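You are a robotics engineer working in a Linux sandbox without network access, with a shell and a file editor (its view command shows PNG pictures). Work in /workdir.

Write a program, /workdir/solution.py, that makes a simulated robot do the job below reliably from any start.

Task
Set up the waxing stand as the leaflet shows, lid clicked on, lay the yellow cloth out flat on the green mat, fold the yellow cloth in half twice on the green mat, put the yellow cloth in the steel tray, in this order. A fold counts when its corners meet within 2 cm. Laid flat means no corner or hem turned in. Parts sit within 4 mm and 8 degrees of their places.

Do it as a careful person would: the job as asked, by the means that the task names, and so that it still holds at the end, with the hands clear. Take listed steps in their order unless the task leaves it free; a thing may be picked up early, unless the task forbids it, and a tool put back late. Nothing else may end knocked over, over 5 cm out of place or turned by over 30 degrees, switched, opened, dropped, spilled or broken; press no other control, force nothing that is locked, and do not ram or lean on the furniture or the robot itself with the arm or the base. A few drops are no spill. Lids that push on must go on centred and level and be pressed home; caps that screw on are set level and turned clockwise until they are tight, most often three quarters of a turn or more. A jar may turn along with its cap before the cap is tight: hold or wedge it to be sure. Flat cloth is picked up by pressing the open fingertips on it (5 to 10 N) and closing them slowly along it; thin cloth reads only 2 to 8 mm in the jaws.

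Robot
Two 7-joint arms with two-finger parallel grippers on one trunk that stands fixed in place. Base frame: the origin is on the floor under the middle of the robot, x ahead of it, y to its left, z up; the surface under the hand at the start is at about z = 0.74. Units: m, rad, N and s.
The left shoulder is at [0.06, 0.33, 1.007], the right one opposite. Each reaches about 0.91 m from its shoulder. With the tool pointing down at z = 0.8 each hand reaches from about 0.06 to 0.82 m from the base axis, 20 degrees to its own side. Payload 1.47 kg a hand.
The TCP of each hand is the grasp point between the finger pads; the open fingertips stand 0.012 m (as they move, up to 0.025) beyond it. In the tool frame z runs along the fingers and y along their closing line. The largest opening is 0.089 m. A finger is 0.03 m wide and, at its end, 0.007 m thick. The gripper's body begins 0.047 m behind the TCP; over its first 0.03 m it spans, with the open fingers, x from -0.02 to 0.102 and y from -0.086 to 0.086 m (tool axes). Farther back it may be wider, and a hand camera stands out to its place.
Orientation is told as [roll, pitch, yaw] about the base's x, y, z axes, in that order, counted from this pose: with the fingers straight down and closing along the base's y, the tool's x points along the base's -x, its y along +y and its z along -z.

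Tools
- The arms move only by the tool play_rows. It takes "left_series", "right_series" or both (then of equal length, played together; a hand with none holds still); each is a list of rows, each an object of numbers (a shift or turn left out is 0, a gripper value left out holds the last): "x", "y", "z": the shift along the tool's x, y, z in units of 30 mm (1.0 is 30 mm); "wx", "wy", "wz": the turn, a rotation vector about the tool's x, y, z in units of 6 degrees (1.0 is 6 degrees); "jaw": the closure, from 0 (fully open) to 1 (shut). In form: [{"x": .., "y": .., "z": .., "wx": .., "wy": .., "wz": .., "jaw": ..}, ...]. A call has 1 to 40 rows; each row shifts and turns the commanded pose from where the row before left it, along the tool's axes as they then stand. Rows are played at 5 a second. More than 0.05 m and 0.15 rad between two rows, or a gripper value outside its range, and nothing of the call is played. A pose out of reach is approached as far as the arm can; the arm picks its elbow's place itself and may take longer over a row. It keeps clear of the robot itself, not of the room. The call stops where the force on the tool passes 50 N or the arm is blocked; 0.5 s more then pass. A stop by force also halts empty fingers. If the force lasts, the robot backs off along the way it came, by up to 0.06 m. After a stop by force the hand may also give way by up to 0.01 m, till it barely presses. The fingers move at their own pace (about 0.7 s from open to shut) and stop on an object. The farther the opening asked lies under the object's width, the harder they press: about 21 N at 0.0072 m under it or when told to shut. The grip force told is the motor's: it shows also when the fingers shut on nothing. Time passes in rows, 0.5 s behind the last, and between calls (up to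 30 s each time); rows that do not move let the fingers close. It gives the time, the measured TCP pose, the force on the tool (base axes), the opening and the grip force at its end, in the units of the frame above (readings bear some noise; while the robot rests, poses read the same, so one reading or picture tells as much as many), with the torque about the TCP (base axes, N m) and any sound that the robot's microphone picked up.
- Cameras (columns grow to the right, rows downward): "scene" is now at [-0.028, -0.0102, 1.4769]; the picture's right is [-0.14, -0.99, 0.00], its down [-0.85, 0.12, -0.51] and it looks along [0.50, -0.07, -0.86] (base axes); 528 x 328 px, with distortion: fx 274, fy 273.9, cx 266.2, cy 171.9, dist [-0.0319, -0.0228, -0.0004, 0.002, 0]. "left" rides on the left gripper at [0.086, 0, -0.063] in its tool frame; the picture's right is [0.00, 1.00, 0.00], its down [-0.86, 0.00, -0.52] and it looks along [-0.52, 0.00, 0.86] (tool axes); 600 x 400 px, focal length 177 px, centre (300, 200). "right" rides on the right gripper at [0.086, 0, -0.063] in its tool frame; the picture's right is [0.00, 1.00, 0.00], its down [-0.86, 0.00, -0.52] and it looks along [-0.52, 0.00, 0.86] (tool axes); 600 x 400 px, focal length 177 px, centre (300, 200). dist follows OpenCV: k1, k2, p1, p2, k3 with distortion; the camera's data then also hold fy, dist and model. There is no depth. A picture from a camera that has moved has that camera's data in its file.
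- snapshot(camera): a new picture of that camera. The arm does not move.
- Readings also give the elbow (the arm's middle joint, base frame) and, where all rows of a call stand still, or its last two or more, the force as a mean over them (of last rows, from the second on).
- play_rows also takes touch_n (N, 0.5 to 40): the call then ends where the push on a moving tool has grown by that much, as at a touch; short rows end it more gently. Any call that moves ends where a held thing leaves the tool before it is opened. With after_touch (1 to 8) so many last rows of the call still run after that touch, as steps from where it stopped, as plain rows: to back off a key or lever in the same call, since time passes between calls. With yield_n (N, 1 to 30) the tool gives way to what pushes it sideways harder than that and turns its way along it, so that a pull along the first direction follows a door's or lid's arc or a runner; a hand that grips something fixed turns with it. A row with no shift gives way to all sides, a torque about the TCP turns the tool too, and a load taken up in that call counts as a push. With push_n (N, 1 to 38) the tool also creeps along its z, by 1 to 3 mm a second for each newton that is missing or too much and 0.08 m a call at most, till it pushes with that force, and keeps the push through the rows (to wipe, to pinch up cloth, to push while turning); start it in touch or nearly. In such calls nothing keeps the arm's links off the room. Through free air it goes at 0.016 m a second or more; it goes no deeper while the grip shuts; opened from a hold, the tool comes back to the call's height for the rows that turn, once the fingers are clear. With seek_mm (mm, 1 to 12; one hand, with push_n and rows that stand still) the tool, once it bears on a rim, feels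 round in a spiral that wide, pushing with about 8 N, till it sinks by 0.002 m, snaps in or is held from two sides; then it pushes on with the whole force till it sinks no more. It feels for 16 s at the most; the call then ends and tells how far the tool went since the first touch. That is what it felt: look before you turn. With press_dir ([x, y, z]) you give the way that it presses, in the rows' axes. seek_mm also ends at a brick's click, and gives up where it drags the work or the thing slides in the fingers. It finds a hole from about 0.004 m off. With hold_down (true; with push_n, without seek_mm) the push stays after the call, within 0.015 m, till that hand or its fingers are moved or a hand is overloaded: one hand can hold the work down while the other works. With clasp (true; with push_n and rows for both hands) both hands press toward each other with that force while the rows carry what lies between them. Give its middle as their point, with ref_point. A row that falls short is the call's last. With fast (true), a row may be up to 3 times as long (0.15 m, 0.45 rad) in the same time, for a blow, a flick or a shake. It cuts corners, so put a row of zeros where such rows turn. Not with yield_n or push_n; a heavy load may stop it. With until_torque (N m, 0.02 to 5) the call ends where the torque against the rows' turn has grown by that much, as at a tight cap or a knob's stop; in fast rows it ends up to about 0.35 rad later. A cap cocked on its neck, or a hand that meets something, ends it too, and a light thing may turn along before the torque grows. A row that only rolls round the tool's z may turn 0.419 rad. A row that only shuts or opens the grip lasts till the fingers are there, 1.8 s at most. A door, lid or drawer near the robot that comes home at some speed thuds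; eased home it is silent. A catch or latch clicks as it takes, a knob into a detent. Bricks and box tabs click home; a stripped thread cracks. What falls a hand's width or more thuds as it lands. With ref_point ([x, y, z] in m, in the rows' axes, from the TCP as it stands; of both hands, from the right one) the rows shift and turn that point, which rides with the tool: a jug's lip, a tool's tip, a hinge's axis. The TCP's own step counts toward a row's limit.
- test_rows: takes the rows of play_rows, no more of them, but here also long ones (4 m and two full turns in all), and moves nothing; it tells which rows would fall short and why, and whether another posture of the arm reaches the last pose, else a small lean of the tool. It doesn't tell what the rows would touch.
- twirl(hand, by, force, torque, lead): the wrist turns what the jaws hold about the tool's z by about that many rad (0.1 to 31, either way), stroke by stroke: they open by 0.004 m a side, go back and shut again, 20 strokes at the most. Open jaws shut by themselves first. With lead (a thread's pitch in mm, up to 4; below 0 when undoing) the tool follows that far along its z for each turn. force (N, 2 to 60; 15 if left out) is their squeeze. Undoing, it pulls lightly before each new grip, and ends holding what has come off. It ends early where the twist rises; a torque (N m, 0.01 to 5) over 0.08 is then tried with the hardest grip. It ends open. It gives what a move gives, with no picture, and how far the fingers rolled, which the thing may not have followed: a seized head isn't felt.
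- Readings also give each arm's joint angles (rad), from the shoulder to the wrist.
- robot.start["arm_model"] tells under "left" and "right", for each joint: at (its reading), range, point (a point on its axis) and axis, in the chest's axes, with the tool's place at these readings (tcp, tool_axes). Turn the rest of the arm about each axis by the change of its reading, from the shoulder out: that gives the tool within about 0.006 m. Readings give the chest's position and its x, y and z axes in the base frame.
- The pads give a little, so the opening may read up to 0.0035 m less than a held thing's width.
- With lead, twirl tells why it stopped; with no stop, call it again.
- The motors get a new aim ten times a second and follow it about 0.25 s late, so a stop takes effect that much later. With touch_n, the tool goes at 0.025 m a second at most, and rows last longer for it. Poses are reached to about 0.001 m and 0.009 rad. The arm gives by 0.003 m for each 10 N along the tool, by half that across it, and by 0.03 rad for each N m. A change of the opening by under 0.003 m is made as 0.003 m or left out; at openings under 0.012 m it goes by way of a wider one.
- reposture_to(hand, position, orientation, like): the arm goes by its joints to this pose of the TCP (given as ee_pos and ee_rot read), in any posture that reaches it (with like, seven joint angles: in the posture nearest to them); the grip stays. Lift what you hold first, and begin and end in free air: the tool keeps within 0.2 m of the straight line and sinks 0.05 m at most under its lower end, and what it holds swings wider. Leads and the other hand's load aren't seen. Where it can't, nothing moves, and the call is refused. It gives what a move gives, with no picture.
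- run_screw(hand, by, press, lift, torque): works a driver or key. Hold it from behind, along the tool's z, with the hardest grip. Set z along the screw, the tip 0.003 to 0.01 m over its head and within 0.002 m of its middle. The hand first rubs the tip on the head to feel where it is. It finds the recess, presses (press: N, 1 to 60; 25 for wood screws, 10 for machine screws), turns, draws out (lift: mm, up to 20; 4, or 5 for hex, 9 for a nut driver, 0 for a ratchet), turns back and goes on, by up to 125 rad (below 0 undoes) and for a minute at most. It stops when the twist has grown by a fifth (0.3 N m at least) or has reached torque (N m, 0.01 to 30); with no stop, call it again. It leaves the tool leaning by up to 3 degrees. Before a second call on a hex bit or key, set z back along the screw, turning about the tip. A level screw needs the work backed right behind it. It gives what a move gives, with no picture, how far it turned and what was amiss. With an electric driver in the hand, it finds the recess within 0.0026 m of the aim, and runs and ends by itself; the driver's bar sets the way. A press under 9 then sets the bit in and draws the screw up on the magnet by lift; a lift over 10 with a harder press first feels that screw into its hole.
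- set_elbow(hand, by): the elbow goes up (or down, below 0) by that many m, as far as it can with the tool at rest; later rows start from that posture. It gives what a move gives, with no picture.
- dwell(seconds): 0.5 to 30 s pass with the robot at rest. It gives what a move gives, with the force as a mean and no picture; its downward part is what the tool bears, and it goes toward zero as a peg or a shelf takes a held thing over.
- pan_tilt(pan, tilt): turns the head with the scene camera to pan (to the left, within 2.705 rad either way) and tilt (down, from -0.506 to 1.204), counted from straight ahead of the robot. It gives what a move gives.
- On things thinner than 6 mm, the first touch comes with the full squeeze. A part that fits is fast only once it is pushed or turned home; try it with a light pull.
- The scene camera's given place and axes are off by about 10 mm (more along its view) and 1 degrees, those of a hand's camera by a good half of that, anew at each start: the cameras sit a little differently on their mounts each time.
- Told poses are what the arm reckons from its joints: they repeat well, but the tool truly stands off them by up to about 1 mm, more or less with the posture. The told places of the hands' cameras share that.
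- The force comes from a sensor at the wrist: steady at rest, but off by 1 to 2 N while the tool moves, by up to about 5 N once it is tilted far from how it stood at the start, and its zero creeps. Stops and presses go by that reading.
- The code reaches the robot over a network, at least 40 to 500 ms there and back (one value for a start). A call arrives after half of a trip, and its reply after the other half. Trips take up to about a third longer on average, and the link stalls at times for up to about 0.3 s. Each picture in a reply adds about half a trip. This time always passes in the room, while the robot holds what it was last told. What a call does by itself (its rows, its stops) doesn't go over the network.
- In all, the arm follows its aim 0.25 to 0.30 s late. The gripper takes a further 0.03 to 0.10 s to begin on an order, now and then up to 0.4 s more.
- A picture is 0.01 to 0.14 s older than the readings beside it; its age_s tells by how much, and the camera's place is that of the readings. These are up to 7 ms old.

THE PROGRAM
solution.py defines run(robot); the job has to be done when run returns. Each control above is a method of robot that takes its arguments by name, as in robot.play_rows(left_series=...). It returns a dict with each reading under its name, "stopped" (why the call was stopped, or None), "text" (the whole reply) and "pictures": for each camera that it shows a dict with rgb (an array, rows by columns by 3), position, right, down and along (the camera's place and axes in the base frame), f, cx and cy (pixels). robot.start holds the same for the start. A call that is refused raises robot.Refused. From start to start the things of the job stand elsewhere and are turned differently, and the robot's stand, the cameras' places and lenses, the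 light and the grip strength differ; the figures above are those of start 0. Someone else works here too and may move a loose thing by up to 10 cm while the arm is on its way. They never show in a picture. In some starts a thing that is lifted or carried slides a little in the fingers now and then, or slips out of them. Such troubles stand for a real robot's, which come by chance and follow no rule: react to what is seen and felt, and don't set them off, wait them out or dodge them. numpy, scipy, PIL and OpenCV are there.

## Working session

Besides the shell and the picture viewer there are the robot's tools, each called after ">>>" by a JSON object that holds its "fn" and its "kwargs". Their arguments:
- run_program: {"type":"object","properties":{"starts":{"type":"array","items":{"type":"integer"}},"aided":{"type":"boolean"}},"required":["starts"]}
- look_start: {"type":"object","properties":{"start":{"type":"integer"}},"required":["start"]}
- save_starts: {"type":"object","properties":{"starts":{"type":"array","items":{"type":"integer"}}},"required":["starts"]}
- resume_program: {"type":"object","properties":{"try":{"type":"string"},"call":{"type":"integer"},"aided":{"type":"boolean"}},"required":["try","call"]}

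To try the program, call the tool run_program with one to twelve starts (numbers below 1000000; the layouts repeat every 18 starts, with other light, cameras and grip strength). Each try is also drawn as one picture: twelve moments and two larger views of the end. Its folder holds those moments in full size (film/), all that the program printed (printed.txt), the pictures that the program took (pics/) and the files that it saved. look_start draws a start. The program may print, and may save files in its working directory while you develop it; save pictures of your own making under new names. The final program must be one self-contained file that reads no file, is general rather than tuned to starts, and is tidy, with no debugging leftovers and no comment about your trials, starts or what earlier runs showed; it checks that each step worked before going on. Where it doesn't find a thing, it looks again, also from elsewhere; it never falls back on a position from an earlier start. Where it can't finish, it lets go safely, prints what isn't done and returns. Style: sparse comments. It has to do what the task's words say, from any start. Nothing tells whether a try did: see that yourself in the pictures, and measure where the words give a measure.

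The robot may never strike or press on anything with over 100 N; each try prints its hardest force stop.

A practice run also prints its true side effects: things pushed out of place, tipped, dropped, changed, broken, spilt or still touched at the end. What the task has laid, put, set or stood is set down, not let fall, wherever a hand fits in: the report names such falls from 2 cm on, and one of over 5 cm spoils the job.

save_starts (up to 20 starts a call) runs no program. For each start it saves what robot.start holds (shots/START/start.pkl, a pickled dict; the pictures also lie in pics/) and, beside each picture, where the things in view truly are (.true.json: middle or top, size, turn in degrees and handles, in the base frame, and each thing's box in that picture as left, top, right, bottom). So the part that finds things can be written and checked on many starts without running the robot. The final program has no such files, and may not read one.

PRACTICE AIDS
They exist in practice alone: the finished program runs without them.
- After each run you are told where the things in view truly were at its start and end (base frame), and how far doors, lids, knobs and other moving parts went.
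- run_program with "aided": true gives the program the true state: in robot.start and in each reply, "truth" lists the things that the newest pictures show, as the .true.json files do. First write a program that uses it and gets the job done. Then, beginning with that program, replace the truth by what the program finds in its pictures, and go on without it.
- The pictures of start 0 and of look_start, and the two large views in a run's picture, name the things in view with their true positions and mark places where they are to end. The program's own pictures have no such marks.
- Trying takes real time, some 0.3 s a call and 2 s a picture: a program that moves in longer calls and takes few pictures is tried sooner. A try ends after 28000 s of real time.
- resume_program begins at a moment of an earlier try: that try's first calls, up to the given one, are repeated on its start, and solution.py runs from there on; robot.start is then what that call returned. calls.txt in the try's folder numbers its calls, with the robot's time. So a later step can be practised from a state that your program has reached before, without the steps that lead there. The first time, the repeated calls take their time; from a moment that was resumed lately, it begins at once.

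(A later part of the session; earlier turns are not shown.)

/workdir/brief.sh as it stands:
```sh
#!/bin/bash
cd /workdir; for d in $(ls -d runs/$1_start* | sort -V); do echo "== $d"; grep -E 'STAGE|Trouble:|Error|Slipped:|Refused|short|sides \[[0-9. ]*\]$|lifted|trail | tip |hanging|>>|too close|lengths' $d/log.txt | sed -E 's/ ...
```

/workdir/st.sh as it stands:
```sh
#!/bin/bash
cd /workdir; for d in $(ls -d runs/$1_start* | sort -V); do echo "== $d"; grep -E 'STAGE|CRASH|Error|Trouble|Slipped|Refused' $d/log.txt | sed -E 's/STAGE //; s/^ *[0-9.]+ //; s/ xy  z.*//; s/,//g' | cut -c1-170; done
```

```bash
cd /workdir; ./st.sh 108; ./brief.sh 108 | head -200
```

```text
== runs/108_start0
#71 rough open 0.85 [212 302 237 314 392 370]
#111 a2+1 open 0.99 [312 312 308 308 442 435]
#144 c+1 open 0.95 [311 315 311 296 437 435]
#177 b+1 open 0.85 [310 265 289 290 406 410]
#214 F+1 open 0.88 [299 315 305 263 433 401]
#246 a+1 open 0.88 [287 312 290 290 419 415]
== runs/108_start1
#93 rough open 0.87 [312 241 312 237 385 401]
#130 b-1 open 0.89 [318 292 271 297 416 416]
#164 F+1 open 0.92 [314 303 310 275 412 438]
#200 a-1 open 0.97 [316 289 303 307 421 437]
#237 a2+1 open 0.98 [309 311 307 293 419 444]
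#282 c-1 open 0.9 [308 294 272 310 415 421]
== runs/108_start2
#70 rough open 0.82 [313 240 318 202 370 399]
#106 c-1 open 0.94 [313 301 256 309 401 431]
#141 b+1 open 0.92 [288 291 313 304 433 412]
#173 F-1 open 0.96 [310 298 318 297 437 428]
#209 a+1 open 0.94 [296 278 318 290 426 410]
#250 a2-1 open 0.94 [303 285 309 306 428 422]
== runs/108_start3
#92 rough open 0.35 [303 276 222 218 30 300]
== runs/108_start5
#117 rough open 0.85 [314 239 316 237 386 403]
#156 a2-1 open 0.98 [315 296 274 317 405 444]
#190 c+1 open 0.96 [295 311 309 314 434 436]
#220 b-1 open 0.87 [301 297 287 292 416 416]
#253 F+1 open 0.89 [307 277 311 297 426 417]
#289 a-1 open 0.98 [314 297 312 306 425 444]
== runs/108_start7
#115 rough open 0.85 [307 230 310 237 386 388]
#150 F-1 open 0.99 [315 304 320 307 439 442]
#184 a+1 open 0.97 [296 315 319 279 412 441]
#218 a2-1 open 0.95 [310 300 278 311 410 436]
#251 c+1 open 0.96 [299 315 303 309 433 434]
#284 b-1 open 0.91 [276 296 298 300 395 432]
== runs/108_start8
#74 rough open 0.85 [312 238 317 227 384 398]
#106 a-1 open 0.98 [313 293 308 311 429 438]
#145 a2+1 open 0.95 [303 311 310 295 429 433]
#177 c-1 open 0.94 [313 309 302 310 438 435]
#208 b+1 open 0.87 [294 285 314 294 423 416]
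#243 F-1 open 0.97 [313 307 318 298 438 437]
== runs/108_start9
#87 rough open 0.86 [239 309 238 314 388 397]
#119 a+1 open 0.9 [298 233 284 290 358 419]
#154 a2+1 open 0.98 [299 307 304 298 429 425]
#187 c+1 open 0.89 [314 275 305 303 413 433]
#225 b+1 open 0.82 [302 272 299 287 406 415]
#262 F+1 open 0.86 [307 272 278 303 412 408]
== runs/108_start10
#84 rough open 0.82 [310 240 316 203 370 395]
#119 F-1 open 0.97 [315 302 319 303 437 439]
#154 a+1 open 0.96 [292 301 319 310 442 422]
#190 a2-1 open 0.92 [300 288 283 310 416 418]
#222 c+1 open 0.94 [277 300 308 312 431 415]
#259 b-1 open 0.89 [304 292 297 286 419 415]
== runs/108_start11
#72 rough open 0.8 [311 207 318 235 388 380]
#107 b-1 open 0.84 [315 301 281 284 422 412]
#139 F+1 open 0.92 [314 260 313 300 434 405]
#171 a-1 open 0.97 [315 303 303 306 436 431]
#204 a2+1 open 0.97 [301 306 305 312 437 429]
#245 c-1 open 0.94 [309 308 302 311 436 434]
== runs/108_start12
#81 rough open 0.83 [310 239 318 207 369 399]
#112 c-1 open 0.96 [318 311 301 308 436 440]
#148 b+1 open 0.94 [290 299 315 305 435 420]
#174 F-1 open 0.96 [307 300 319 302 439 429]
#209 a+1 open 0.94 [293 271 319 296 429 405]
#250 a2-1 open 0.96 [301 293 309 288 435 407]
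== runs/108_start14
#98 rough open 0.83 [237 314 204 317 371 398]
#135 a-1 open 0.97 [278 314 305 295 410 432]
#168 a2+1 open 0.98 [308 298 285 306 415 431]
#204 c-1 open 0.96 [314 306 303 300 436 429]
#247 b+1 open 0.93 [306 284 297 316 436 413]
#283 F-1 open 0.92 [265 307 303 314 409 431]
== runs/108_start0
lifted [21];#20 trail -3.62 -4.26;tip True [148 80];lifted [17];hanging 0.347;tip True [148 144];lifted [21];hanging 0.283;#71 survey 0.877 True blunt [4. 2. 6. 4.] sides [312. 260. 314. 274.];#71 
   * rough open 0.85 [212 302 237 314 392 370];tip [0.554  0.1034] [-0.9932 -0.1163] [ 0.0537 -0.9986] [84 148];tip [ 0.5675 -0.2157] [-0.9999 -0.0141] [-0.0623  0.9981] [148 144];lifted [08 17];lifted [21];hanging 0.229;#94    >> play_rows ['left hand out of reach approached as far as the arm can: row 5 (row 5: the arm would meet the other arm; sho;#111 survey 1.005 True blunt [6. 7. 3. 3.] sides [307. 309. 311. 306.];#111 
   * a2+1 open 0.99 [312 312 308 308 442 435];tip [0.5965 0.0985] [-0.9985 -0.0547] [-0.0526 -0.9986] [120 132];tip [ 0.5834 -0.2151] [-0.9993  0.0368] [0.2199 0.9755] [84 68];lifted [21 21];hanging 0.22;#124    >> play_rows ['stopped in row 5 (left hand): the arm was blocked (arm near the other arm); the commanded pose is now the m;#125    >> play_rows ['left hand out of reach approached as far as the arm can: row 1 (row 1: the arm would meet the other arm; sh;#126    >> play_rows ['stopped in row 1 (left hand): the arm was blocked (arm near the other arm); the commanded pose is now the m;#127    >> play_rows ['stopped in row 1 (left hand): the arm was blocked (arm near the other arm); the commanded pose is now the m;#128    >> play_rows ['stopped in row 1 (left hand): the arm was blocked (arm near the other arm); the commanded pose is now the m;#129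    >> play_rows ['stopped in row 1 (left hand): the arm was blocked (arm near the other arm); the commanded pose is now the m;#144 survey 0.974 True blunt [ 6. 10.  3.  5.] sides [294. 309. 314. 309.];#144 
   * c+1 open 0.95 [311 315 311 296 437 435];tip [0.5926 0.0864] [-0.9996 -0.0293] [-0.11   -0.9939] [148 8];tip [ 0.5946 -0.2139] [-0.9997 -0.0257] [-0.1117  0.9937] [124 148];lifted [21 13];lifted [21];hanging 0.247;#177 survey 0.869 True blunt [16.  3.  3.  3.] sides [287. 308. 287. 287.];#177 
   * b+1 open 0.85 [310 265 289 290 406 410];tip [0.6036 0.0801] [-0.9977 -0.0675] [-0.1   -0.995] [92 88];tip [ 0.5951 -0.2073] [-0.9828  0.1848] [0.0873 0.9962] [8 72];lifted [21 17];hanging 0.27;#211    >> play_rows ['stopped in row 2 (right hand): the held thing left the tool; the commanded pose is now the measured one'];#214 survey 0.908 True blunt [ 0. 11.  4.  5.] sides [284. 296. 316. 279.];#214 
   * F+1 open 0.88 [299 315 305 263 433 401];tip [0.5911 0.0892] [-0.992  -0.1266] [-0.1611 -0.9869] [8 112];tip [ 0.5912 -0.2035] [-0.8719 -0.4896] [-0.7559  0.6547] [16 8];lifted [21 97];hanging 0.247;#246 survey 0.914 True blunt [8. 9. 3. 6.] sides [297. 286. 311. 288.];#246 
   * a+1 open 0.88 [287 312 290 290 419 415];
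== runs/108_start1
lifted [23];#20 trail -2.76 -4.26;tip False [8 20];#30 trail -4.26 -4.66;tip False [8 12];#40 trail -4.66 -3.96;tip False [8 148];lifted [21];hanging 0.33;tip True [100 128];lifted [21];hanging 0.268;#93 survey 0.879 True blunt [4. 9. 6. 2.] sides [309. 274. 308. 274.];#93 
   * rough open 0.87 [312 241 312 237 385 401];tip [0.4586 0.2025] [ 1.     -32] [-0.0202 -0.9998] [148 148];tip [ 0.4572 -0.1113] [0.9997 0.0243] [-0.0406  0.9992] [132 148];#101    >> play_rows ['stopped in row 3 (right hand): the held thing left the tool; the commanded pose is now the measured one'];lifted [21 0.0];#105    >> play_rows ['stopped in row 3 (right hand): the held thing left the tool; the commanded pose is now the measured one'];lifted [0.0];lifted [17];hanging 0.256;#130 survey 0.901 True blunt [ 3.  2. 12.  6.] sides [313. 296. 269. 293.];#130 
   * b-1 open 0.89 [318 292 271 297 416 416];tip [0.7197 0.177 ] [-0.9982  0.0593] [-67 -1.    ] [120 148];tip [ 0.6985 -0.139 ] [-0.9904  0.1385] [0.1596 0.9872] [148 144];lifted [21 21];hanging 0.294;#161    >> play_rows ['stopped in row 2 (left hand): the held thing left the tool; the commanded pose is now the measured one'];#164 survey 0.954 True blunt [2. 8. 4. 1.] sides [314. 301. 306. 292.];#164 
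   * F+1 open 0.92 [314 303 310 275 412 438];tip [0.4366 0.2027] [ 0.998  -0.0632] [-0.0971 -0.9953] [108 104];tip [ 0.4232 -0.1095] [ 0.9949 -0.1006] [0.0795 0.9968] [136 104];#173    >> play_rows ['stopped in row 3 (left hand): the held thing left the tool; the commanded pose is now the measured one'];lifted [0.0 21];lifted [21];hanging 0.247;#200 survey 0.992 True blunt [4. 6. 8. 3.] sides [314. 291. 306. 304.];#200 
   * a-1 open 0.97 [316 289 303 307 421 437];tip [0.7213 0.2007] [-0.9985 -0.0548] [ 0.0322 -0.9995] [148 148];tip [ 0.7325 -0.12  ] [-0.9993 -0.0367] [-0.0275  0.9996] [148 148];#206    >> play_rows ['stopped in row 3 (right hand): the held thing left the tool; the commanded pose is now the measured one'];lifted [21 0.0];lifted [21];hanging 0.229;#219    >> play_rows ['left hand out of reach approached as far as the arm can: row 5 (row 5: the arm would meet the other arm; sh;#237 survey 1.011 True blunt [12.  6.  7.  1.] sides [309. 309. 305. 296.];#237 
   * a2+1 open 0.98 [309 311 307 293 419 444];tip [0.4077 0.1824] [0.9975 0.071 ] [-0.0337 -0.9994] [148 112];tip [ 0.4197 -0.1273] [ 0.9986 -0.0528] [-0.0996  0.995 ] [112 108];#246    >> play_rows ['stopped in row 3 (right hand): the held thing left the tool; the commanded pose is now the measured one'];lifted [21 0.0];#251    >> play_rows ['stopped in row 3 (right hand): the held thing left the tool; the commanded pose is now the measured one'];lifted [0.0];lifted [13];hanging 0.22;#262    >> play_rows ['left hand out of reach approached as far as the arm can: row 4 (row 4: the arm would meet the other arm; sh;#263    >> play_rows ['stopped in row 1 (left hand): the arm was blocked (arm near the other arm); the commanded pose is now the m;#264    >> play_rows ['stopped in row 1 (left hand): the arm was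 blocked (arm near the other arm); the commanded pose is now the m;#265    >> play_rows ['stopped in row 1 (left hand): the arm was blocked (arm near the other arm); the commanded pose is now the m;#266    >> play_rows ['stopped in row 1 (left hand): the arm was blocked (arm near the other arm); the commanded pose is now the m;#267    >> play_rows ['stopped in row 1 (left hand): the arm was blocked (arm near the other arm); the commanded pose is now the m;#282 survey 0.934 True blunt [ 8.  7. 27.  4.] sides [305. 289. 288. 311.];#282 
   * c-1 open 0.9 [308 294 272 310 415 421];
== runs/108_start2
lifted [2];#19 trail -2.84 -4.24;tip True [140 132];lifted [2];hanging 0.354;tip True [92 144];lifted [2];hanging 0.283;#70 survey 0.845 True blunt [7. 9. 2. 3.] sides [310. 276. 314. 256.];#70 
   * rough open 0.82 [313 240 318 202 370 399];tip [0.4074 0.1747] [0.9993 0.0372] [ 0.0684 -0.9977] [148 148];tip [ 0.4322 -0.1409] [0.9946 0.1042] [-0.1195  0.9928] [148 148];lifted [36 36];hanging 0.22;#84    >> play_rows ['stopped in row 5 (left hand): the arm was blocked (arm near the other arm); the commanded pose is now the me;#85    >> play_rows ['left hand out of reach approached as far as the arm can: row 2 (row 2: the arm would meet the other arm; sho;#86    >> play_rows ['stopped in row 1 (left hand): the arm was blocked (arm near the other arm); the commanded pose is now the me;#87    >> play_rows ['stopped in row 1 (left hand): the arm was blocked (arm near the other arm); the commanded pose is now the me;#88    >> play_rows ['stopped in row 1 (left hand): the arm was blocked (arm near the other arm); the commanded pose is now the me;#89    >> play_rows ['stopped in row 1 (left hand): the arm was blocked (arm near the other arm); the commanded pose is now the me;#106 survey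 0.954 True blunt [4. 5. 5. 7.] sides [309. 308. 273. 305.];#106 
   * c-1 open 0.94 [313 301 256 309 401 431];tip [0.6815 0.1987] [-0.9995 -0.0308] [ 0.1389 -0.9903] [132 96];tip [ 0.6961 -0.1155] [-1.      59] [0.0168 0.9999] [148 148];#112    >> play_rows ['stopped in row 3 (left hand): the held thing left the tool; the commanded pose is now the measured one'];lifted [0.0 16];lifted [2];hanging 0.256;#141 survey 0.944 True blunt [4. 1. 5. 5.] sides [288. 294. 310. 302.];#141 
   * b+1 open 0.92 [288 291 313 304 433 412];tip [0.3894 0.2108] [ 0.9981 -0.0611] [-0.0979 -0.9952] [148 144];tip [ 0.3743 -0.1034] [ 0.9985 -0.0547] [0.0264 0.9997] [148 148];lifted [2 2];hanging 0.294;#173 survey 0.972 True blunt [3. 4. 7. 5.] sides [307. 299. 315. 294.];#173 
   * F-1 open 0.96 [310 298 318 297 437 428];tip [0.6762 0.1902] [-0.999   0.0454] [ 0.0202 -0.9998] [148 148];tip [ 0.6766 -0.123 ] [-0.9989  0.0464] [0.0281 0.9996] [112 148];#181    >> play_rows ['stopped in row 3 (right hand): the held thing left the tool; the commanded pose is now the measured one'];lifted [2 0.0];lifted [16];hanging 0.247;#209 survey 0.957 True blunt [13. 22.  4.  3.] sides [296. 277. 314. 290.];#209 
   * a+1 open 0.94 [296 278 318 290 426 410];tip [0.3794 0.2087] [ 0.9988 -0.0482] [-0.0222 -0.9998] [148 148];tip [ 0.3749 -0.1119] [1.     36] [0. 1.] [148 148];lifted [12 2];#222    >> play_rows ['stopped in row 3 (left hand): the held thing left the tool; the commanded pose is now the measured one'];lifted [0.0];lifted [2];hanging 0.229;#250 survey 0.957 True blunt [10.  7.  5.  5.] sides [300. 297. 306. 302.];#250 
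   * a2-1 open 0.94 [303 285 309 306 428 422];
== runs/108_start3
lifted [2];#17 trail -3.03 -4.21;tip False [8 8];#27 trail -4.21 -4.61;tip False [8 8];#37 trail -4.61 -3.91;tip False [8 8];lifted [75];hanging 0.348;tip True [76 136];lifted [25];hanging 0.268;#92 survey 0.371 True blunt [27. 23.  0.  0.] sides [302.  27. 332. 252.];#92 
   * rough open 0.35 [303 276 222 218 30 300];
== runs/108_start5
lifted [21];#44 trail -3.15 -4.22;tip False [8 8];#54 trail -4.22 -4.62;tip False [8 8];#64 trail -4.62 -3.92;tip False [8 8];lifted [24];hanging 0.341;tip True [76 132];lifted [21];hanging 0.268;#117 survey 0.867 True blunt [3. 5. 3. 2.] sides [311. 267. 312. 272.];#117 
   * rough open 0.85 [314 239 316 237 386 403];tip [0.4172 0.204 ] [ 0.9987 -0.0501] [-0.0408 -0.9992] [148 148];tip [ 0.4064 -0.1112] [0.9986 0.053 ] [0. 1.] [104 148];lifted [07 21];lifted [18];hanging 0.229;#139    >> play_rows ['left hand out of reach approached as far as the arm can: row 5 (row 5: the arm would meet the other arm; sh;#156 survey 0.998 True blunt [4. 2. 6. 3.] sides [310. 306. 286. 314.];#156 
   * a2-1 open 0.98 [315 296 274 317 405 444];tip [0.6741 0.1949] [-0.9997 -0.0233] [ 0.0768 -0.997 ] [148 148];tip [ 0.6908 -0.1211] [-0.9999  0.0137] [-0.062   0.9981] [124 96];lifted [32 32];hanging 0.22;#171    >> play_rows ['stopped in row 5 (left hand): the arm was blocked (arm near the other arm); the commanded pose is now the m;#172    >> play_rows ['left hand out of reach approached as far as the arm can: row 2 (row 2: the arm would meet the other arm; sh;#173    >> play_rows ['left hand out of reach approached as far as the arm can: row 1 (row 1: the arm would meet the other arm; sh;#174    >> play_rows ['stopped in row 1 (left hand): the arm was blocked (arm near the other arm); the commanded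 pose is now the m;#175    >> play_rows ['stopped in row 1 (left hand): the arm was blocked (arm near the other arm); the commanded pose is now the m;#176    >> play_rows ['stopped in row 1 (left hand): the arm was blocked (arm near the other arm); the commanded pose is now the m;#190 survey 0.978 True blunt [9. 6. 6. 2.] sides [292. 308. 306. 311.];#190 
   * c+1 open 0.96 [295 311 309 314 434 436];tip [0.3599 0.1924] [0.9991 0.0429] [-0.0109 -0.9999] [8 148];tip [ 0.3674 -0.1132] [ 0.9976 -0.0687] [-0.1565  0.9877] [84 76];#195    >> play_rows ['stopped in row 3 (right hand): the held thing left the tool; the commanded pose is now the measured one'];lifted [21 0.0];lifted [21];hanging 0.256;#220 survey 0.877 True blunt [14.  5.  8.  2.] sides [288. 294. 286. 303.];#220 
< truncated lines 113-136 >
...9 425];tip [0.5569 0.042 ] [-0.9987 -0.0505] [-0.1226 -0.9925] [8 8];tip [ 0.5382 -0.268 ] [-0.984  -0.1782] [0.2578 0.9662] [80 60];lifted [2 2];hanging 0.22;#167    >> play_rows ['stopped in row 5 (left hand): the arm was blocked (arm near the other arm); the commanded pose is now the m;#168    >> play_rows ['left hand out of reach approached as far as the arm can: row 1 (row 1: the arm would meet the other arm; sh;#169    >> play_rows ['stopped in row 1 (left hand): the arm was blocked (arm near the other arm); the commanded pose is now the m;#170    >> play_rows ['stopped in row 1 (left hand): the arm was blocked (arm near the other arm); the commanded pose is now the m;#171    >> play_rows ['stopped in row 1 (left hand): the arm was blocked (arm near the other arm); the commanded pose is now the m;#172    >> play_rows ['stopped in row 1 (left hand): the arm was blocked (arm near the other arm); the commanded pose is now the m;#187 survey 0.919 True blunt [ 9. 11.  5.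 11.] sides [302. 311. 272. 304.];#187 
   * c+1 open 0.89 [314 275 305 303 413 433];tip [0.5489 0.0459] [-0.9956 -0.094 ] [-0.0666 -0.9978] [8 8];tip [ 0.5477 -0.2691] [-0.9892  0.1468] [58 1.    ] [108 124];#195    >> play_rows ['stopped in row 3 (right hand): the held thing left the tool; the commanded pose is now the measured one'];lifted [2 0.0];lifted [17];hanging 0.256;#225 survey 0.84 True blunt [15.  5.  5. 15.] sides [284. 300. 270. 296.];#225 
   * b+1 open 0.82 [302 272 299 287 406 415];tip [0.5546 0.0333] [-1.  0.] [-0.046  -0.9989] [148 84];tip [ 0.5524 -0.2613] [-0.9945  0.1052] [-0.2504  0.9681] [8 104];lifted [2 2];hanging 0.288;#262 survey 0.901 True blunt [ 4. 11.  6.  9.] sides [315. 302. 272. 283.];#262 
   * F+1 open 0.86 [307 272 278 303 412 408];
== runs/108_start10
lifted [2];#18 trail -3.15 -4.22;tip False [64 148];#28 trail -4.22 -4.62;tip True [80 148];lifted [2];hanging 0.354;tip True [80 148];lifted [2];hanging 0.284;#84 survey 0.843 True blunt [ 6. 11.  3.  4.] sides [304. 275. 312. 257.];#84 
   * rough open 0.82 [310 240 316 203 370 395];tip [0.4027 0.119 ] [0.9973 0.074 ] [ 0.0891 -0.996 ] [148 148];tip [ 0.4321 -0.1954] [0.995  0.1003] [-0.1345  0.9909] [148 148];lifted [2 24];hanging 0.294;#119 survey 0.981 True blunt [3. 3. 5. 5.] sides [312. 299. 315. 299.];#119 
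   * F-1 open 0.97 [315 302 319 303 437 439];tip [0.6812 0.1475] [-0.9999  0.0148] [-0.0556 -0.9985] [148 96];tip [ 0.677  -0.1678] [-0.9995 -0.0326] [91 1.    ] [148 148];#125    >> play_rows ['stopped in row 3 (right hand): the held thing left the tool; the commanded pose is now the measured one'];lifted [2 0.0];lifted [16];hanging 0.247;#154 survey 0.989 True blunt [ 7. 16.  3.  3.] sides [292. 298. 315. 306.];#154 
   * a+1 open 0.96 [292 301 319 310 442 422];tip [0.3657 0.1473] [0.9996 0.0294] [ 0.0347 -0.9994] [148 148];tip [ 0.3752 -0.1723] [0.9961 0.0879] [-0.0317  0.9995] [120 148];lifted [12 2];lifted [2];hanging 0.229;#172    >> play_rows ['left hand out of reach approached as far as the arm can: row 5 (row 5: the arm would meet the other arm; sh;#174    >> play_rows ['left hand out of reach approached as far as the arm can: row 1 (row 1: the arm would meet the other arm; sh;#175    >> play_rows ['left hand out of reach approached as far as the arm can: row 1 (row 1: the arm would meet the other arm; sh;#190 survey 0.941 True blunt [ 7. 11. 25.  7.] sides [300. 273. 300. 303.];#190 
   * a2-1 open 0.92 [300 288 283 310 416 418];tip [0.6608 0.1397] [-0.967   0.2548] [ 0.3249 -0.9457] [60 36];tip [ 0.6867 -0.164 ] [-0.9997 -0.0228] [-0.0249  0.9997] [148 148];lifted [2 2];hanging 0.22;#204    >> play_rows ['left hand out of reach approached as far as the arm can: row 4 (row 4: the arm would meet the other arm; sh;#205    >> play_rows ['stopped in row 1 (left hand): the arm was blocked (arm near the other arm); the commanded pose is now the m;#206    >> play_rows ['stopped in row 1 (left hand): the arm was blocked (arm near the other arm); the commanded pose is now the m;#207    >> play_rows ['stopped in row 1 (left hand): the arm was blocked (arm near the other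 arm); the commanded pose is now the m;#208    >> play_rows ['stopped in row 1 (left hand): the arm was blocked (arm near the other arm); the commanded pose is now the m;#209    >> play_rows ['stopped in row 2 (left hand): the arm was blocked (arm near the other arm); the commanded pose is now the m;#222 survey 0.97 True blunt [ 8. 13.  7.  6.] sides [285. 298. 306. 309.];#222 
   * c+1 open 0.94 [277 300 308 312 431 415];tip [0.3642 0.1433] [0.9999 0.0118] [-0.0627 -0.998 ] [124 148];tip [ 0.3669 -0.1694] [ 0.9985 -0.0539] [-0.1091  0.994 ] [84 112];#227    >> play_rows ['stopped in row 3 (right hand): the held thing left the tool; the commanded pose is now the measured one'];lifted [2 0.0];#231    >> play_rows ['stopped in row 3 (right hand): the held thing left the tool; the commanded pose is now the measured one'];lifted [0.0];lifted [2];hanging 0.256;#259 survey 0.91 True blunt [7. 3. 9. 8.] sides [306. 296. 296. 284.];#259 
   * b-1 open 0.89 [304 292 297 286 419 415];
== runs/108_start11
lifted [21];#19 trail -2.72 -4.26;tip True [132 148];lifted [21];hanging 0.34;tip True [96 148];lifted [21];hanging 0.283;#72 survey 0.847 True blunt [8. 5. 3. 3.] sides [311. 261. 318. 274.];#72 
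   * rough open 0.8 [311 207 318 235 388 380];tip [0.4725 0.1043] [ 0.9971 -0.0756] [-0.0446 -0.999 ] [148 148];tip [ 0.4539 -0.2176] [0.9998 0.018 ] [0.0349 0.9994] [120 148];#81    >> play_rows ['stopped in row 3 (right hand): the held thing left the tool; the commanded pose is now the measured one'];lifted [16 0.0];lifted [16];hanging 0.256;#107 survey 0.868 True blunt [ 1.  4. 14. 34.] sides [315. 301. 282. 282.];#107 
   * b-1 open 0.84 [315 301 281 284 422 412];tip [0.715  0.0939] [-1.     -59] [ 0.0704 -0.9975] [120 148];tip [ 0.7076 -0.2261] [-0.9843  0.1763] [0.1595 0.9872] [84 124];lifted [21 21];hanging 0.294;#136    >> play_rows ['stopped in row 2 (right hand): the held thing left the tool; the commanded pose is now the measured one'];#139 survey 0.963 True blunt [10.  6.  4.  7.] sides [315. 284. 314. 297.];#139 
   * F+1 open 0.92 [314 260 313 300 434 405];tip [0.423  0.0936] [0.9993 0.0363] [ 46 -1.    ] [148 148];tip [ 0.4227 -0.2221] [ 0.997  -0.0772] [-0.0333  0.9994] [84 140];#145    >> play_rows ['stopped in row 3 (left hand): the held thing left the tool; the commanded pose is now the measured one'];lifted [0.0 21];lifted [16];hanging 0.247;#171 survey 1.006 True blunt [5. 4. 5. 9.] sides [315. 304. 306. 304.];#171 
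   * a-1 open 0.97 [315 303 303 306 436 431];tip [0.7144 0.1051] [-0.9979 -0.0653] [ 0.1148 -0.9934] [148 148];tip [ 0.7396 -0.2157] [-0.9988 -0.0493] [-0.0946  0.9955] [148 112];lifted [16 16];hanging 0.229;#185    >> play_rows ['left hand out of reach approached as far as the arm can: row 5 (row 5: the arm would meet the other arm; sh;#204 survey 1.012 True blunt [4. 3. 6. 6.] sides [304. 307. 308. 307.];#204 
   * a2+1 open 0.97 [301 306 305 312 437 429];tip [0.4016 0.0933] [1.     37] [ 0.0243 -0.9997] [148 148];tip [ 0.4161 -0.2199] [ 0.9918 -0.128 ] [-0.2478  0.9688] [68 36];lifted [21 0.0];lifted [21];hanging 0.22;#225    >> play_rows ['left hand out of reach approached as far as the arm can: row 4 (row 4: the arm would meet the other arm; sh;#226    >> play_rows ['stopped in row 1 (left hand): the arm was blocked (arm near the other arm); the commanded pose is now the m;#227    >> play_rows ['stopped in row 1 (left hand): the arm was blocked (arm near the other arm); the commanded pose is now the m;#228    >> play_rows ['stopped in row 1 (left hand): the arm was blocked (arm near the other arm); the commanded pose is now the m;#229    >> play_rows ['stopped in row 2 (left hand): the arm was blocked (arm near the other arm); the commanded pose is now the m;#230    >> play_rows ['stopped in row 1 (left hand): the arm was blocked (arm near the other arm); the commanded pose is now the m;#245 survey 0.972 True blunt [3. 4. 9. 6.] sides [310. 306. 301. 307.];#245 
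   * c-1 open 0.94 [309 308 302 311 436 434];
== runs/108_start12
lifted [19];#18 trail -2.52 -4.27;tip False [72 112];#28 trail -4.27 -4.67;tip True [84 76];lifted [19];hanging 0.35;tip True [132 144];lifted [19];hanging 0.283;#81 survey 0.854 True blunt [6. 7. 3. 4.] sides [315. 276. 313. 259.];#81 
   * rough open 0.83 [310 239 318 207 369 399];tip [0.4115 0.075 ] [0.9982 0.0605] [ 0.0759 -0.9971] [148 148];tip [ 0.4334 -0.2413] [0.9949 0.1009] [-0.1013  0.9949] [148 148];lifted [41 43];hanging 0.22;#96    >> play_rows ['stopped in row 5 (left hand): the arm was blocked (arm near the other arm); the commanded pose is now the me;#97    >> play_rows ['left hand out of reach approached as far as the arm can: row 2 (row 2: the arm would meet the other arm; sho;#98    >> play_rows ['stopped in row 1 (left hand): the arm was blocked (arm near the other arm); the commanded pose is now the me;#99    >> play_rows ['stopped in row 1 (left hand): the arm was blocked (arm near the other arm); the commanded pose is now the me;#100    >> play_rows ['stopped in row 1 (left hand): the arm was blocked (arm near the other arm); the commanded pose is now the m;#101    >> play_rows ['stopped in row 1 (left hand): the arm was blocked (arm near the other arm); the commanded pose is now the m;#112 survey 0.975 True blunt [4. 3. 7. 6.] sides [315. 309. 296. 306.];#112 
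   * c-1 open 0.96 [318 311 301 308 436 440];tip [0.697  0.1005] [-0.9987 -0.0512] [ 0.0623 -0.9981] [148 148];tip [ 0.6969 -0.2195] [-0.9983  0.0579] [0.0581 0.9983] [148 148];#120    >> play_rows ['stopped in row 3 (left hand): the held thing left the tool; the commanded pose is now the measured one'];lifted [0.0 17];lifted [19];hanging 0.256;#148 survey 0.962 True blunt [2. 9. 4. 5.] sides [290. 300. 312. 304.];#148 
   * b+1 open 0.94 [290 299 315 305 435 420];tip [0.3849 0.1042] [ 0.998  -0.0639] [-0.0373 -0.9993] [148 148];tip [ 0.373  -0.2107] [ 0.9999 -0.0168] [0.0383 0.9993] [148 148];lifted [19 19];hanging 0.294;#171    >> play_rows ['stopped in row 2 (right hand): the held thing left the tool; the commanded pose is now the measured one'];#174 survey 0.983 True blunt [ 2.  6.  6. 12.] sides [306. 301. 315. 301.];#174 
   * F-1 open 0.96 [307 300 319 302 439 429];tip [0.6803 0.0875] [-0.9937  0.1119] [ 0.032  -0.9995] [8 148];tip [ 0.6791 -0.2241] [-0.9995  0.0303] [0.046  0.9989] [148 140];#180    >> play_rows ['stopped in row 3 (right hand): the held thing left the tool; the commanded pose is now the measured one'];lifted [19 0.0];lifted [19];hanging 0.247;#209 survey 0.953 True blunt [ 7. 14.  3.  4.] sides [291. 275. 315. 299.];#209 
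   * a+1 open 0.94 [293 271 319 296 429 405];tip [0.3846 0.1033] [ 0.9997 -0.0258] [-0.0144 -0.9999] [148 148];tip [ 0.3749 -0.2146] [ 0.9994 -0.0349] [0.0408 0.9992] [148 148];#215    >> play_rows ['stopped in row 3 (left hand): the held thing left the tool; the commanded pose is now the measured one'];lifted [0.0 19];lifted [17];hanging 0.229;#230    >> play_rows ['left hand out of reach approached as far as the arm can: row 5 (row 5: the arm would meet the other arm; sh;#231    >> play_rows ['left hand out of reach approached as far as the arm can: row 1 (row 1: the arm would meet the other arm; sh;#232    >> play_rows ['left hand out of reach approached as far as the arm can: row 1 (row 1: the arm would meet the other arm; sh;#233    >> play_rows ['left hand out of reach approached as far as the arm can: row 1 (row 1: the arm would meet the other arm; sh;#235    >> play_rows ['left hand out of reach approached as far as the arm can: row 1 (row 1: the arm would meet the other arm; sh;#250 survey 0.986 True blunt [ 6. 11.  6.  5.] sides [299. 297. 303. 294.];#250 
   * a2-1 open 0.96 [301 293 309 288 435 407];
== runs/108_start14
lifted [19];#41 trail -2.84 -4.29;tip True [148 88];lifted [19];hanging 0.354;tip True [148 148];lifted [19];hanging 0.284;#98 survey 0.851 True blunt [6. 7. 1. 2.] sides [313. 275. 313. 258.];#98 
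   * rough open 0.83 [237 314 204 317 371 398];tip [0.4467 0.0687] [0.9958 0.091 ] [ 0.0614 -0.9981] [148 148];tip [ 0.4728 -0.2456] [0.9928 0.1194] [-0.0818  0.9966] [148 104];#108    >> play_rows ['stopped in row 3 (left hand): the held thing left the tool; the commanded pose is now the measured one'];lifted [0.0 19];lifted [19];hanging 0.247;#135 survey 0.992 True blunt [3. 7. 6. 4.] sides [311. 288. 305. 303.];#135 
   * a-1 open 0.97 [278 314 305 295 410 432];tip [0.7266 0.105 ] [-0.999  -0.0438] [ 0.0206 -0.9998] [148 148];tip [ 0.7361 -0.2114] [-0.9981 -0.0612] [-0.0369  0.9993] [148 148];#141    >> play_rows ['stopped in row 3 (right hand): the held thing left the tool; the commanded pose is now the measured one'];lifted [19 0.0];lifted [19];hanging 0.229;#168 survey 0.991 True blunt [13.  5.  6.  1.] sides [301. 305. 303. 294.];#168 
   * a2+1 open 0.98 [308 298 285 306 415 431];tip [0.3977 0.0747] [0.9974 0.0718] [ 0.051  -0.9987] [148 148];tip [ 0.4257 -0.2312] [ 0.9978 -0.0664] [-0.3054  0.9522] [88 68];#176    >> play_rows ['stopped in row 3 (right hand): the held thing left the tool; the commanded pose is now the measured one'];lifted [19 0.0];lifted [19];hanging 0.22;#186    >> play_rows ['left hand out of reach approached as far as the arm can: row 4 (row 4: the arm would meet the other arm; sh;#187    >> play_rows ['stopped in row 1 (left hand): the arm was blocked (arm near the other arm); the commanded pose is now the m;#188    >> play_rows ['stopped in row 1 (left hand): the arm was blocked (arm near the other arm); the commanded pose is now the m;#189    >> play_rows ['stopped in row 1 (left hand): the arm was blocked (arm near the other arm); the commanded pose is now the m;#190    >> play_rows ['stopped in row 1 (left hand): the arm was blocked (arm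 near the other arm); the commanded pose is now the m;#191    >> play_rows ['stopped in row 1 (left hand): the arm was blocked (arm near the other arm); the commanded pose is now the m;#204 survey 0.97 True blunt [8. 3. 9. 2.] sides [303. 310. 296. 298.];#204 
   * c-1 open 0.96 [314 306 303 300 436 429];tip [0.7274 0.0829] [-0.9871  0.16  ] [ 0.1429 -0.9897] [64 84];tip [ 0.7273 -0.2184] [-0.9951 -0.0988] [0.1478 0.989 ] [80 80];lifted [0.0 19];#216    >> play_rows ['stopped in row 3 (left hand): the held thing left the tool; the commanded pose is now the measured one'];lifted [0.0];lifted [16];hanging 0.256;#247 survey 0.937 True blunt [ 1. 19.  5.  1.] sides [286. 302. 311. 296.];#247 
   * b+1 open 0.93 [306 284 297 316 436 413];tip [0.4087 0.0865] [ 1. -0.] [ 0.0511 -0.9987] [148 108];tip [ 0.4271 -0.2263] [0.998  0.0631] [-0.0798  0.9968] [148 100];lifted [19 19];hanging 0.294;#283 survey 0.94 True blunt [1. 5. 4. 9.] sides [306. 286. 312. 300.];#283 
   * F-1 open 0.92 [265 307 303 314 409 431];
```

```bash
cd /workdir; wc -l dev/*.py; cat dev/run_pass.py
```

```text
    77 dev/base0.py
    21 dev/cal29.py
     6 dev/cam.py
   709 dev/cloth.py
   452 dev/cloth_v1.py
   521 dev/cloth_v2.py
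   548 dev/cloth_v3.py
   553 dev/cloth_v4.py
   637 dev/cloth_v5.py
   656 dev/cloth_v6.py
   686 dev/cloth_v7.py
   731 dev/cloth_v8.py
   121 dev/dbg.py
    13 dev/lay.py
   103 dev/log.py
   224 dev/motion.py
    16 dev/off.py
     9 dev/run_cloth.py
    10 dev/run_flat.py
    74 dev/run_pass.py
    23 dev/run_spread.py
     7 dev/run_stand.py
    20 dev/run_tail.py
     6 dev/run_var.py
     8 dev/run_x.py
   180 dev/site.py
   314 dev/stand.py
    17 dev/sum.py
    38 dev/t_cal.py
    21 dev/t_over.py
    22 dev/t_parts.py
    17 dev/t_tray.py
   232 dev/vision.py
  7072 total
GRASPS = {'a': (0.023, 0.023, 45, 0.038), 'a2': (0.032, 0.015, 45, 0.038), 'c': (0.031, 0.013, 0, 0.038), 'b': (0.024, 0.024, 135, 0.04), 'F': (0.013, 0.032, 90, 0.038)}
def rough(self, twists):
    end, turn = self.end, self.end * np.pi / 4
    self.aside('left')
    inward = self.take_tip()
    face_up = self.body.aim['right'].yaw + np.pi / 2 - bearing(inward)
    for twist in twists:
        tail = self.trail(face_up + twist)
        seen = self.look_at('left', tail, np.pi / 2)
        pinch = self.corner_pinch('left', seen, [0, 1], turn, 0.013, 0.05)
        if not pinch and twist == twists[-1]:
            tip, inw = seen.tip([0, 1])
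            pinch = Pinch.around(tip + 0.04 * inw, turned(inw, -turn), 0.04, np.pi / 2 + turn)
        if pinch and self.pinch({'left': pinch}):
            break
        self.aside('left')
    else:
        return False
    yaws = {'left': np.pi / 2 + turn, 'right': self.body.aim['right'].yaw}
    self.lay(0.19 * end, -0.11 * end, 0.26, 0.36, yaws, -0.8 * end * (twist * end < 0))
    self.let_go('right', away=(-0.01 * end, -0.07))
    seen = self.look_at('right', self.spot(0.07 * end, -0.02, 0), turn - np.pi / 2); cloth_truth('kite')
    pinch = self.corner_pinch('right', seen, [end, -0.3], turn, 0.015, 0.04)
    if not (pinch and self.pinch({'right': pinch})):
        return False
    yaws = {h: side * np.pi / 2 for h, side in SIDE.items()}
    gap = self.lay(0.21 * end, -0.09 * end, CLOTH - FLAP, CLOTH - 0.03, yaws)
    self.carry(self.pair(-0.14 * end, 0.785, gap, yaws))
    self.let_go(*HANDS, away=(-0.01 * end, 0))
    return True
def spread(self, seen, end, kind, lean):
    u, v, angle, width = GRASPS[kind]
    pinches, yaws, outward = {}, {}, {}
    c, s = np.cos(np.radians(angle)), np.sin(np.radians(angle))
    for h, side in SIDE.items():
        corner, hems = seen.corner([end, side])
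        along, inward = hems[::side * end]
        log('tip', corner, along, inward, [round(1000 * x) for x in (seen.straight(corner, along, inward), seen.straight(corner, inward, along))])
        yaws[h] = side * {45: np.pi / 2 + end * np.pi / 4, 0: np.pi, 90: np.pi / 2, 135: np.pi / 2 - end * np.pi / 4}[angle]
        pinches[h] = Pinch.around(corner + u * inward + v * along, c * inward + s * along, width, yaws[h])
        outward[h] = np.array([end * s, side * c]) * (angle != 135)
    if not self.pinch(pinches): return False
    inner = np.array([u, v]) + width / 2 * np.array([c, s]) * (angle != 135)
    stop, apart = end * (CLOTH / 2 - inner[1] - 0.012), CLOTH - 2 * inner[0] - 0.016 * (angle == 135)
    self.least_gap = apart - 0.03
    gap = self.lay(-0.2 * end, stop - 0.04 * end, CLOTH - inner[1] + 0.015, apart + 0.006, yaws)
    self.least_gap = 0.265
    low = {h: self.touching(h, self.spot(stop, side * gap / 2, 0)[:2], yaws[h], 0, LYING + 0.003) for h, side in SIDE.items()}
    for back, above in ((-0.008, 0.025), (0.004, 0.003)):
        self.carry({h: [drawn_in(h, swung(p, lean * outward[h]).shifted([-back * end, 0, above + 0.012 * lean]))] for h, p in low.items()}, step=0.01)
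    self.carry({h: [p.shifted([-0.004 * end, 0, 0])] for h, p in low.items()})
    refresh('left'); cloth_truth('landed')
    self.bear({h: 1 for h in HANDS}, 7)
    for begin, opening in ((0, 0.02), (0.02, width + 0.012)):
        jaws = np.linspace(jaw_for(max(begin, 0.012)), jaw_for(opening), 5 if opening < 0.03 else 8)
        self.drag({h: outward[h] * (opening - begin) / 2 for h in HANDS}, {h: jaws for h in HANDS}, 7)
        if not begin:
            self.level_pads({h: jaws[-1] for h in HANDS}, 7)
    self.drag({h: np.array([0.016 * end, side * 0.004]) for h, side in SIDE.items()}, {h: [jaws[-1]] * 4 for h in HANDS}, 7)
    self.rise(HANDS)
    return True
Cloth.rough, Cloth.spread, Cloth.least_gap = rough, spread, 0.265
@guarded
def run(robot):
    import os
    b,site,c=calibrated(robot); log('cwd', os.getcwd())
    k=variant()
    ok=c.attempt(c.rough,(1.3,0.9,1.6)); seen=c.survey(); stage('rough')
    kinds=list(GRASPS); end=c.end
    for i in range(5):
        if seen.share<0.6: break
        kind=kinds[(k+i)%5]
        done=c.attempt(c.spread,seen,end,kind,0.4*(kind!='F')+0.9*(kind=='F')); seen=c.survey(); stage('%s%+d'%(kind,end))
        if done and 0.46<site.mat[0]<0.6: end=-end
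```

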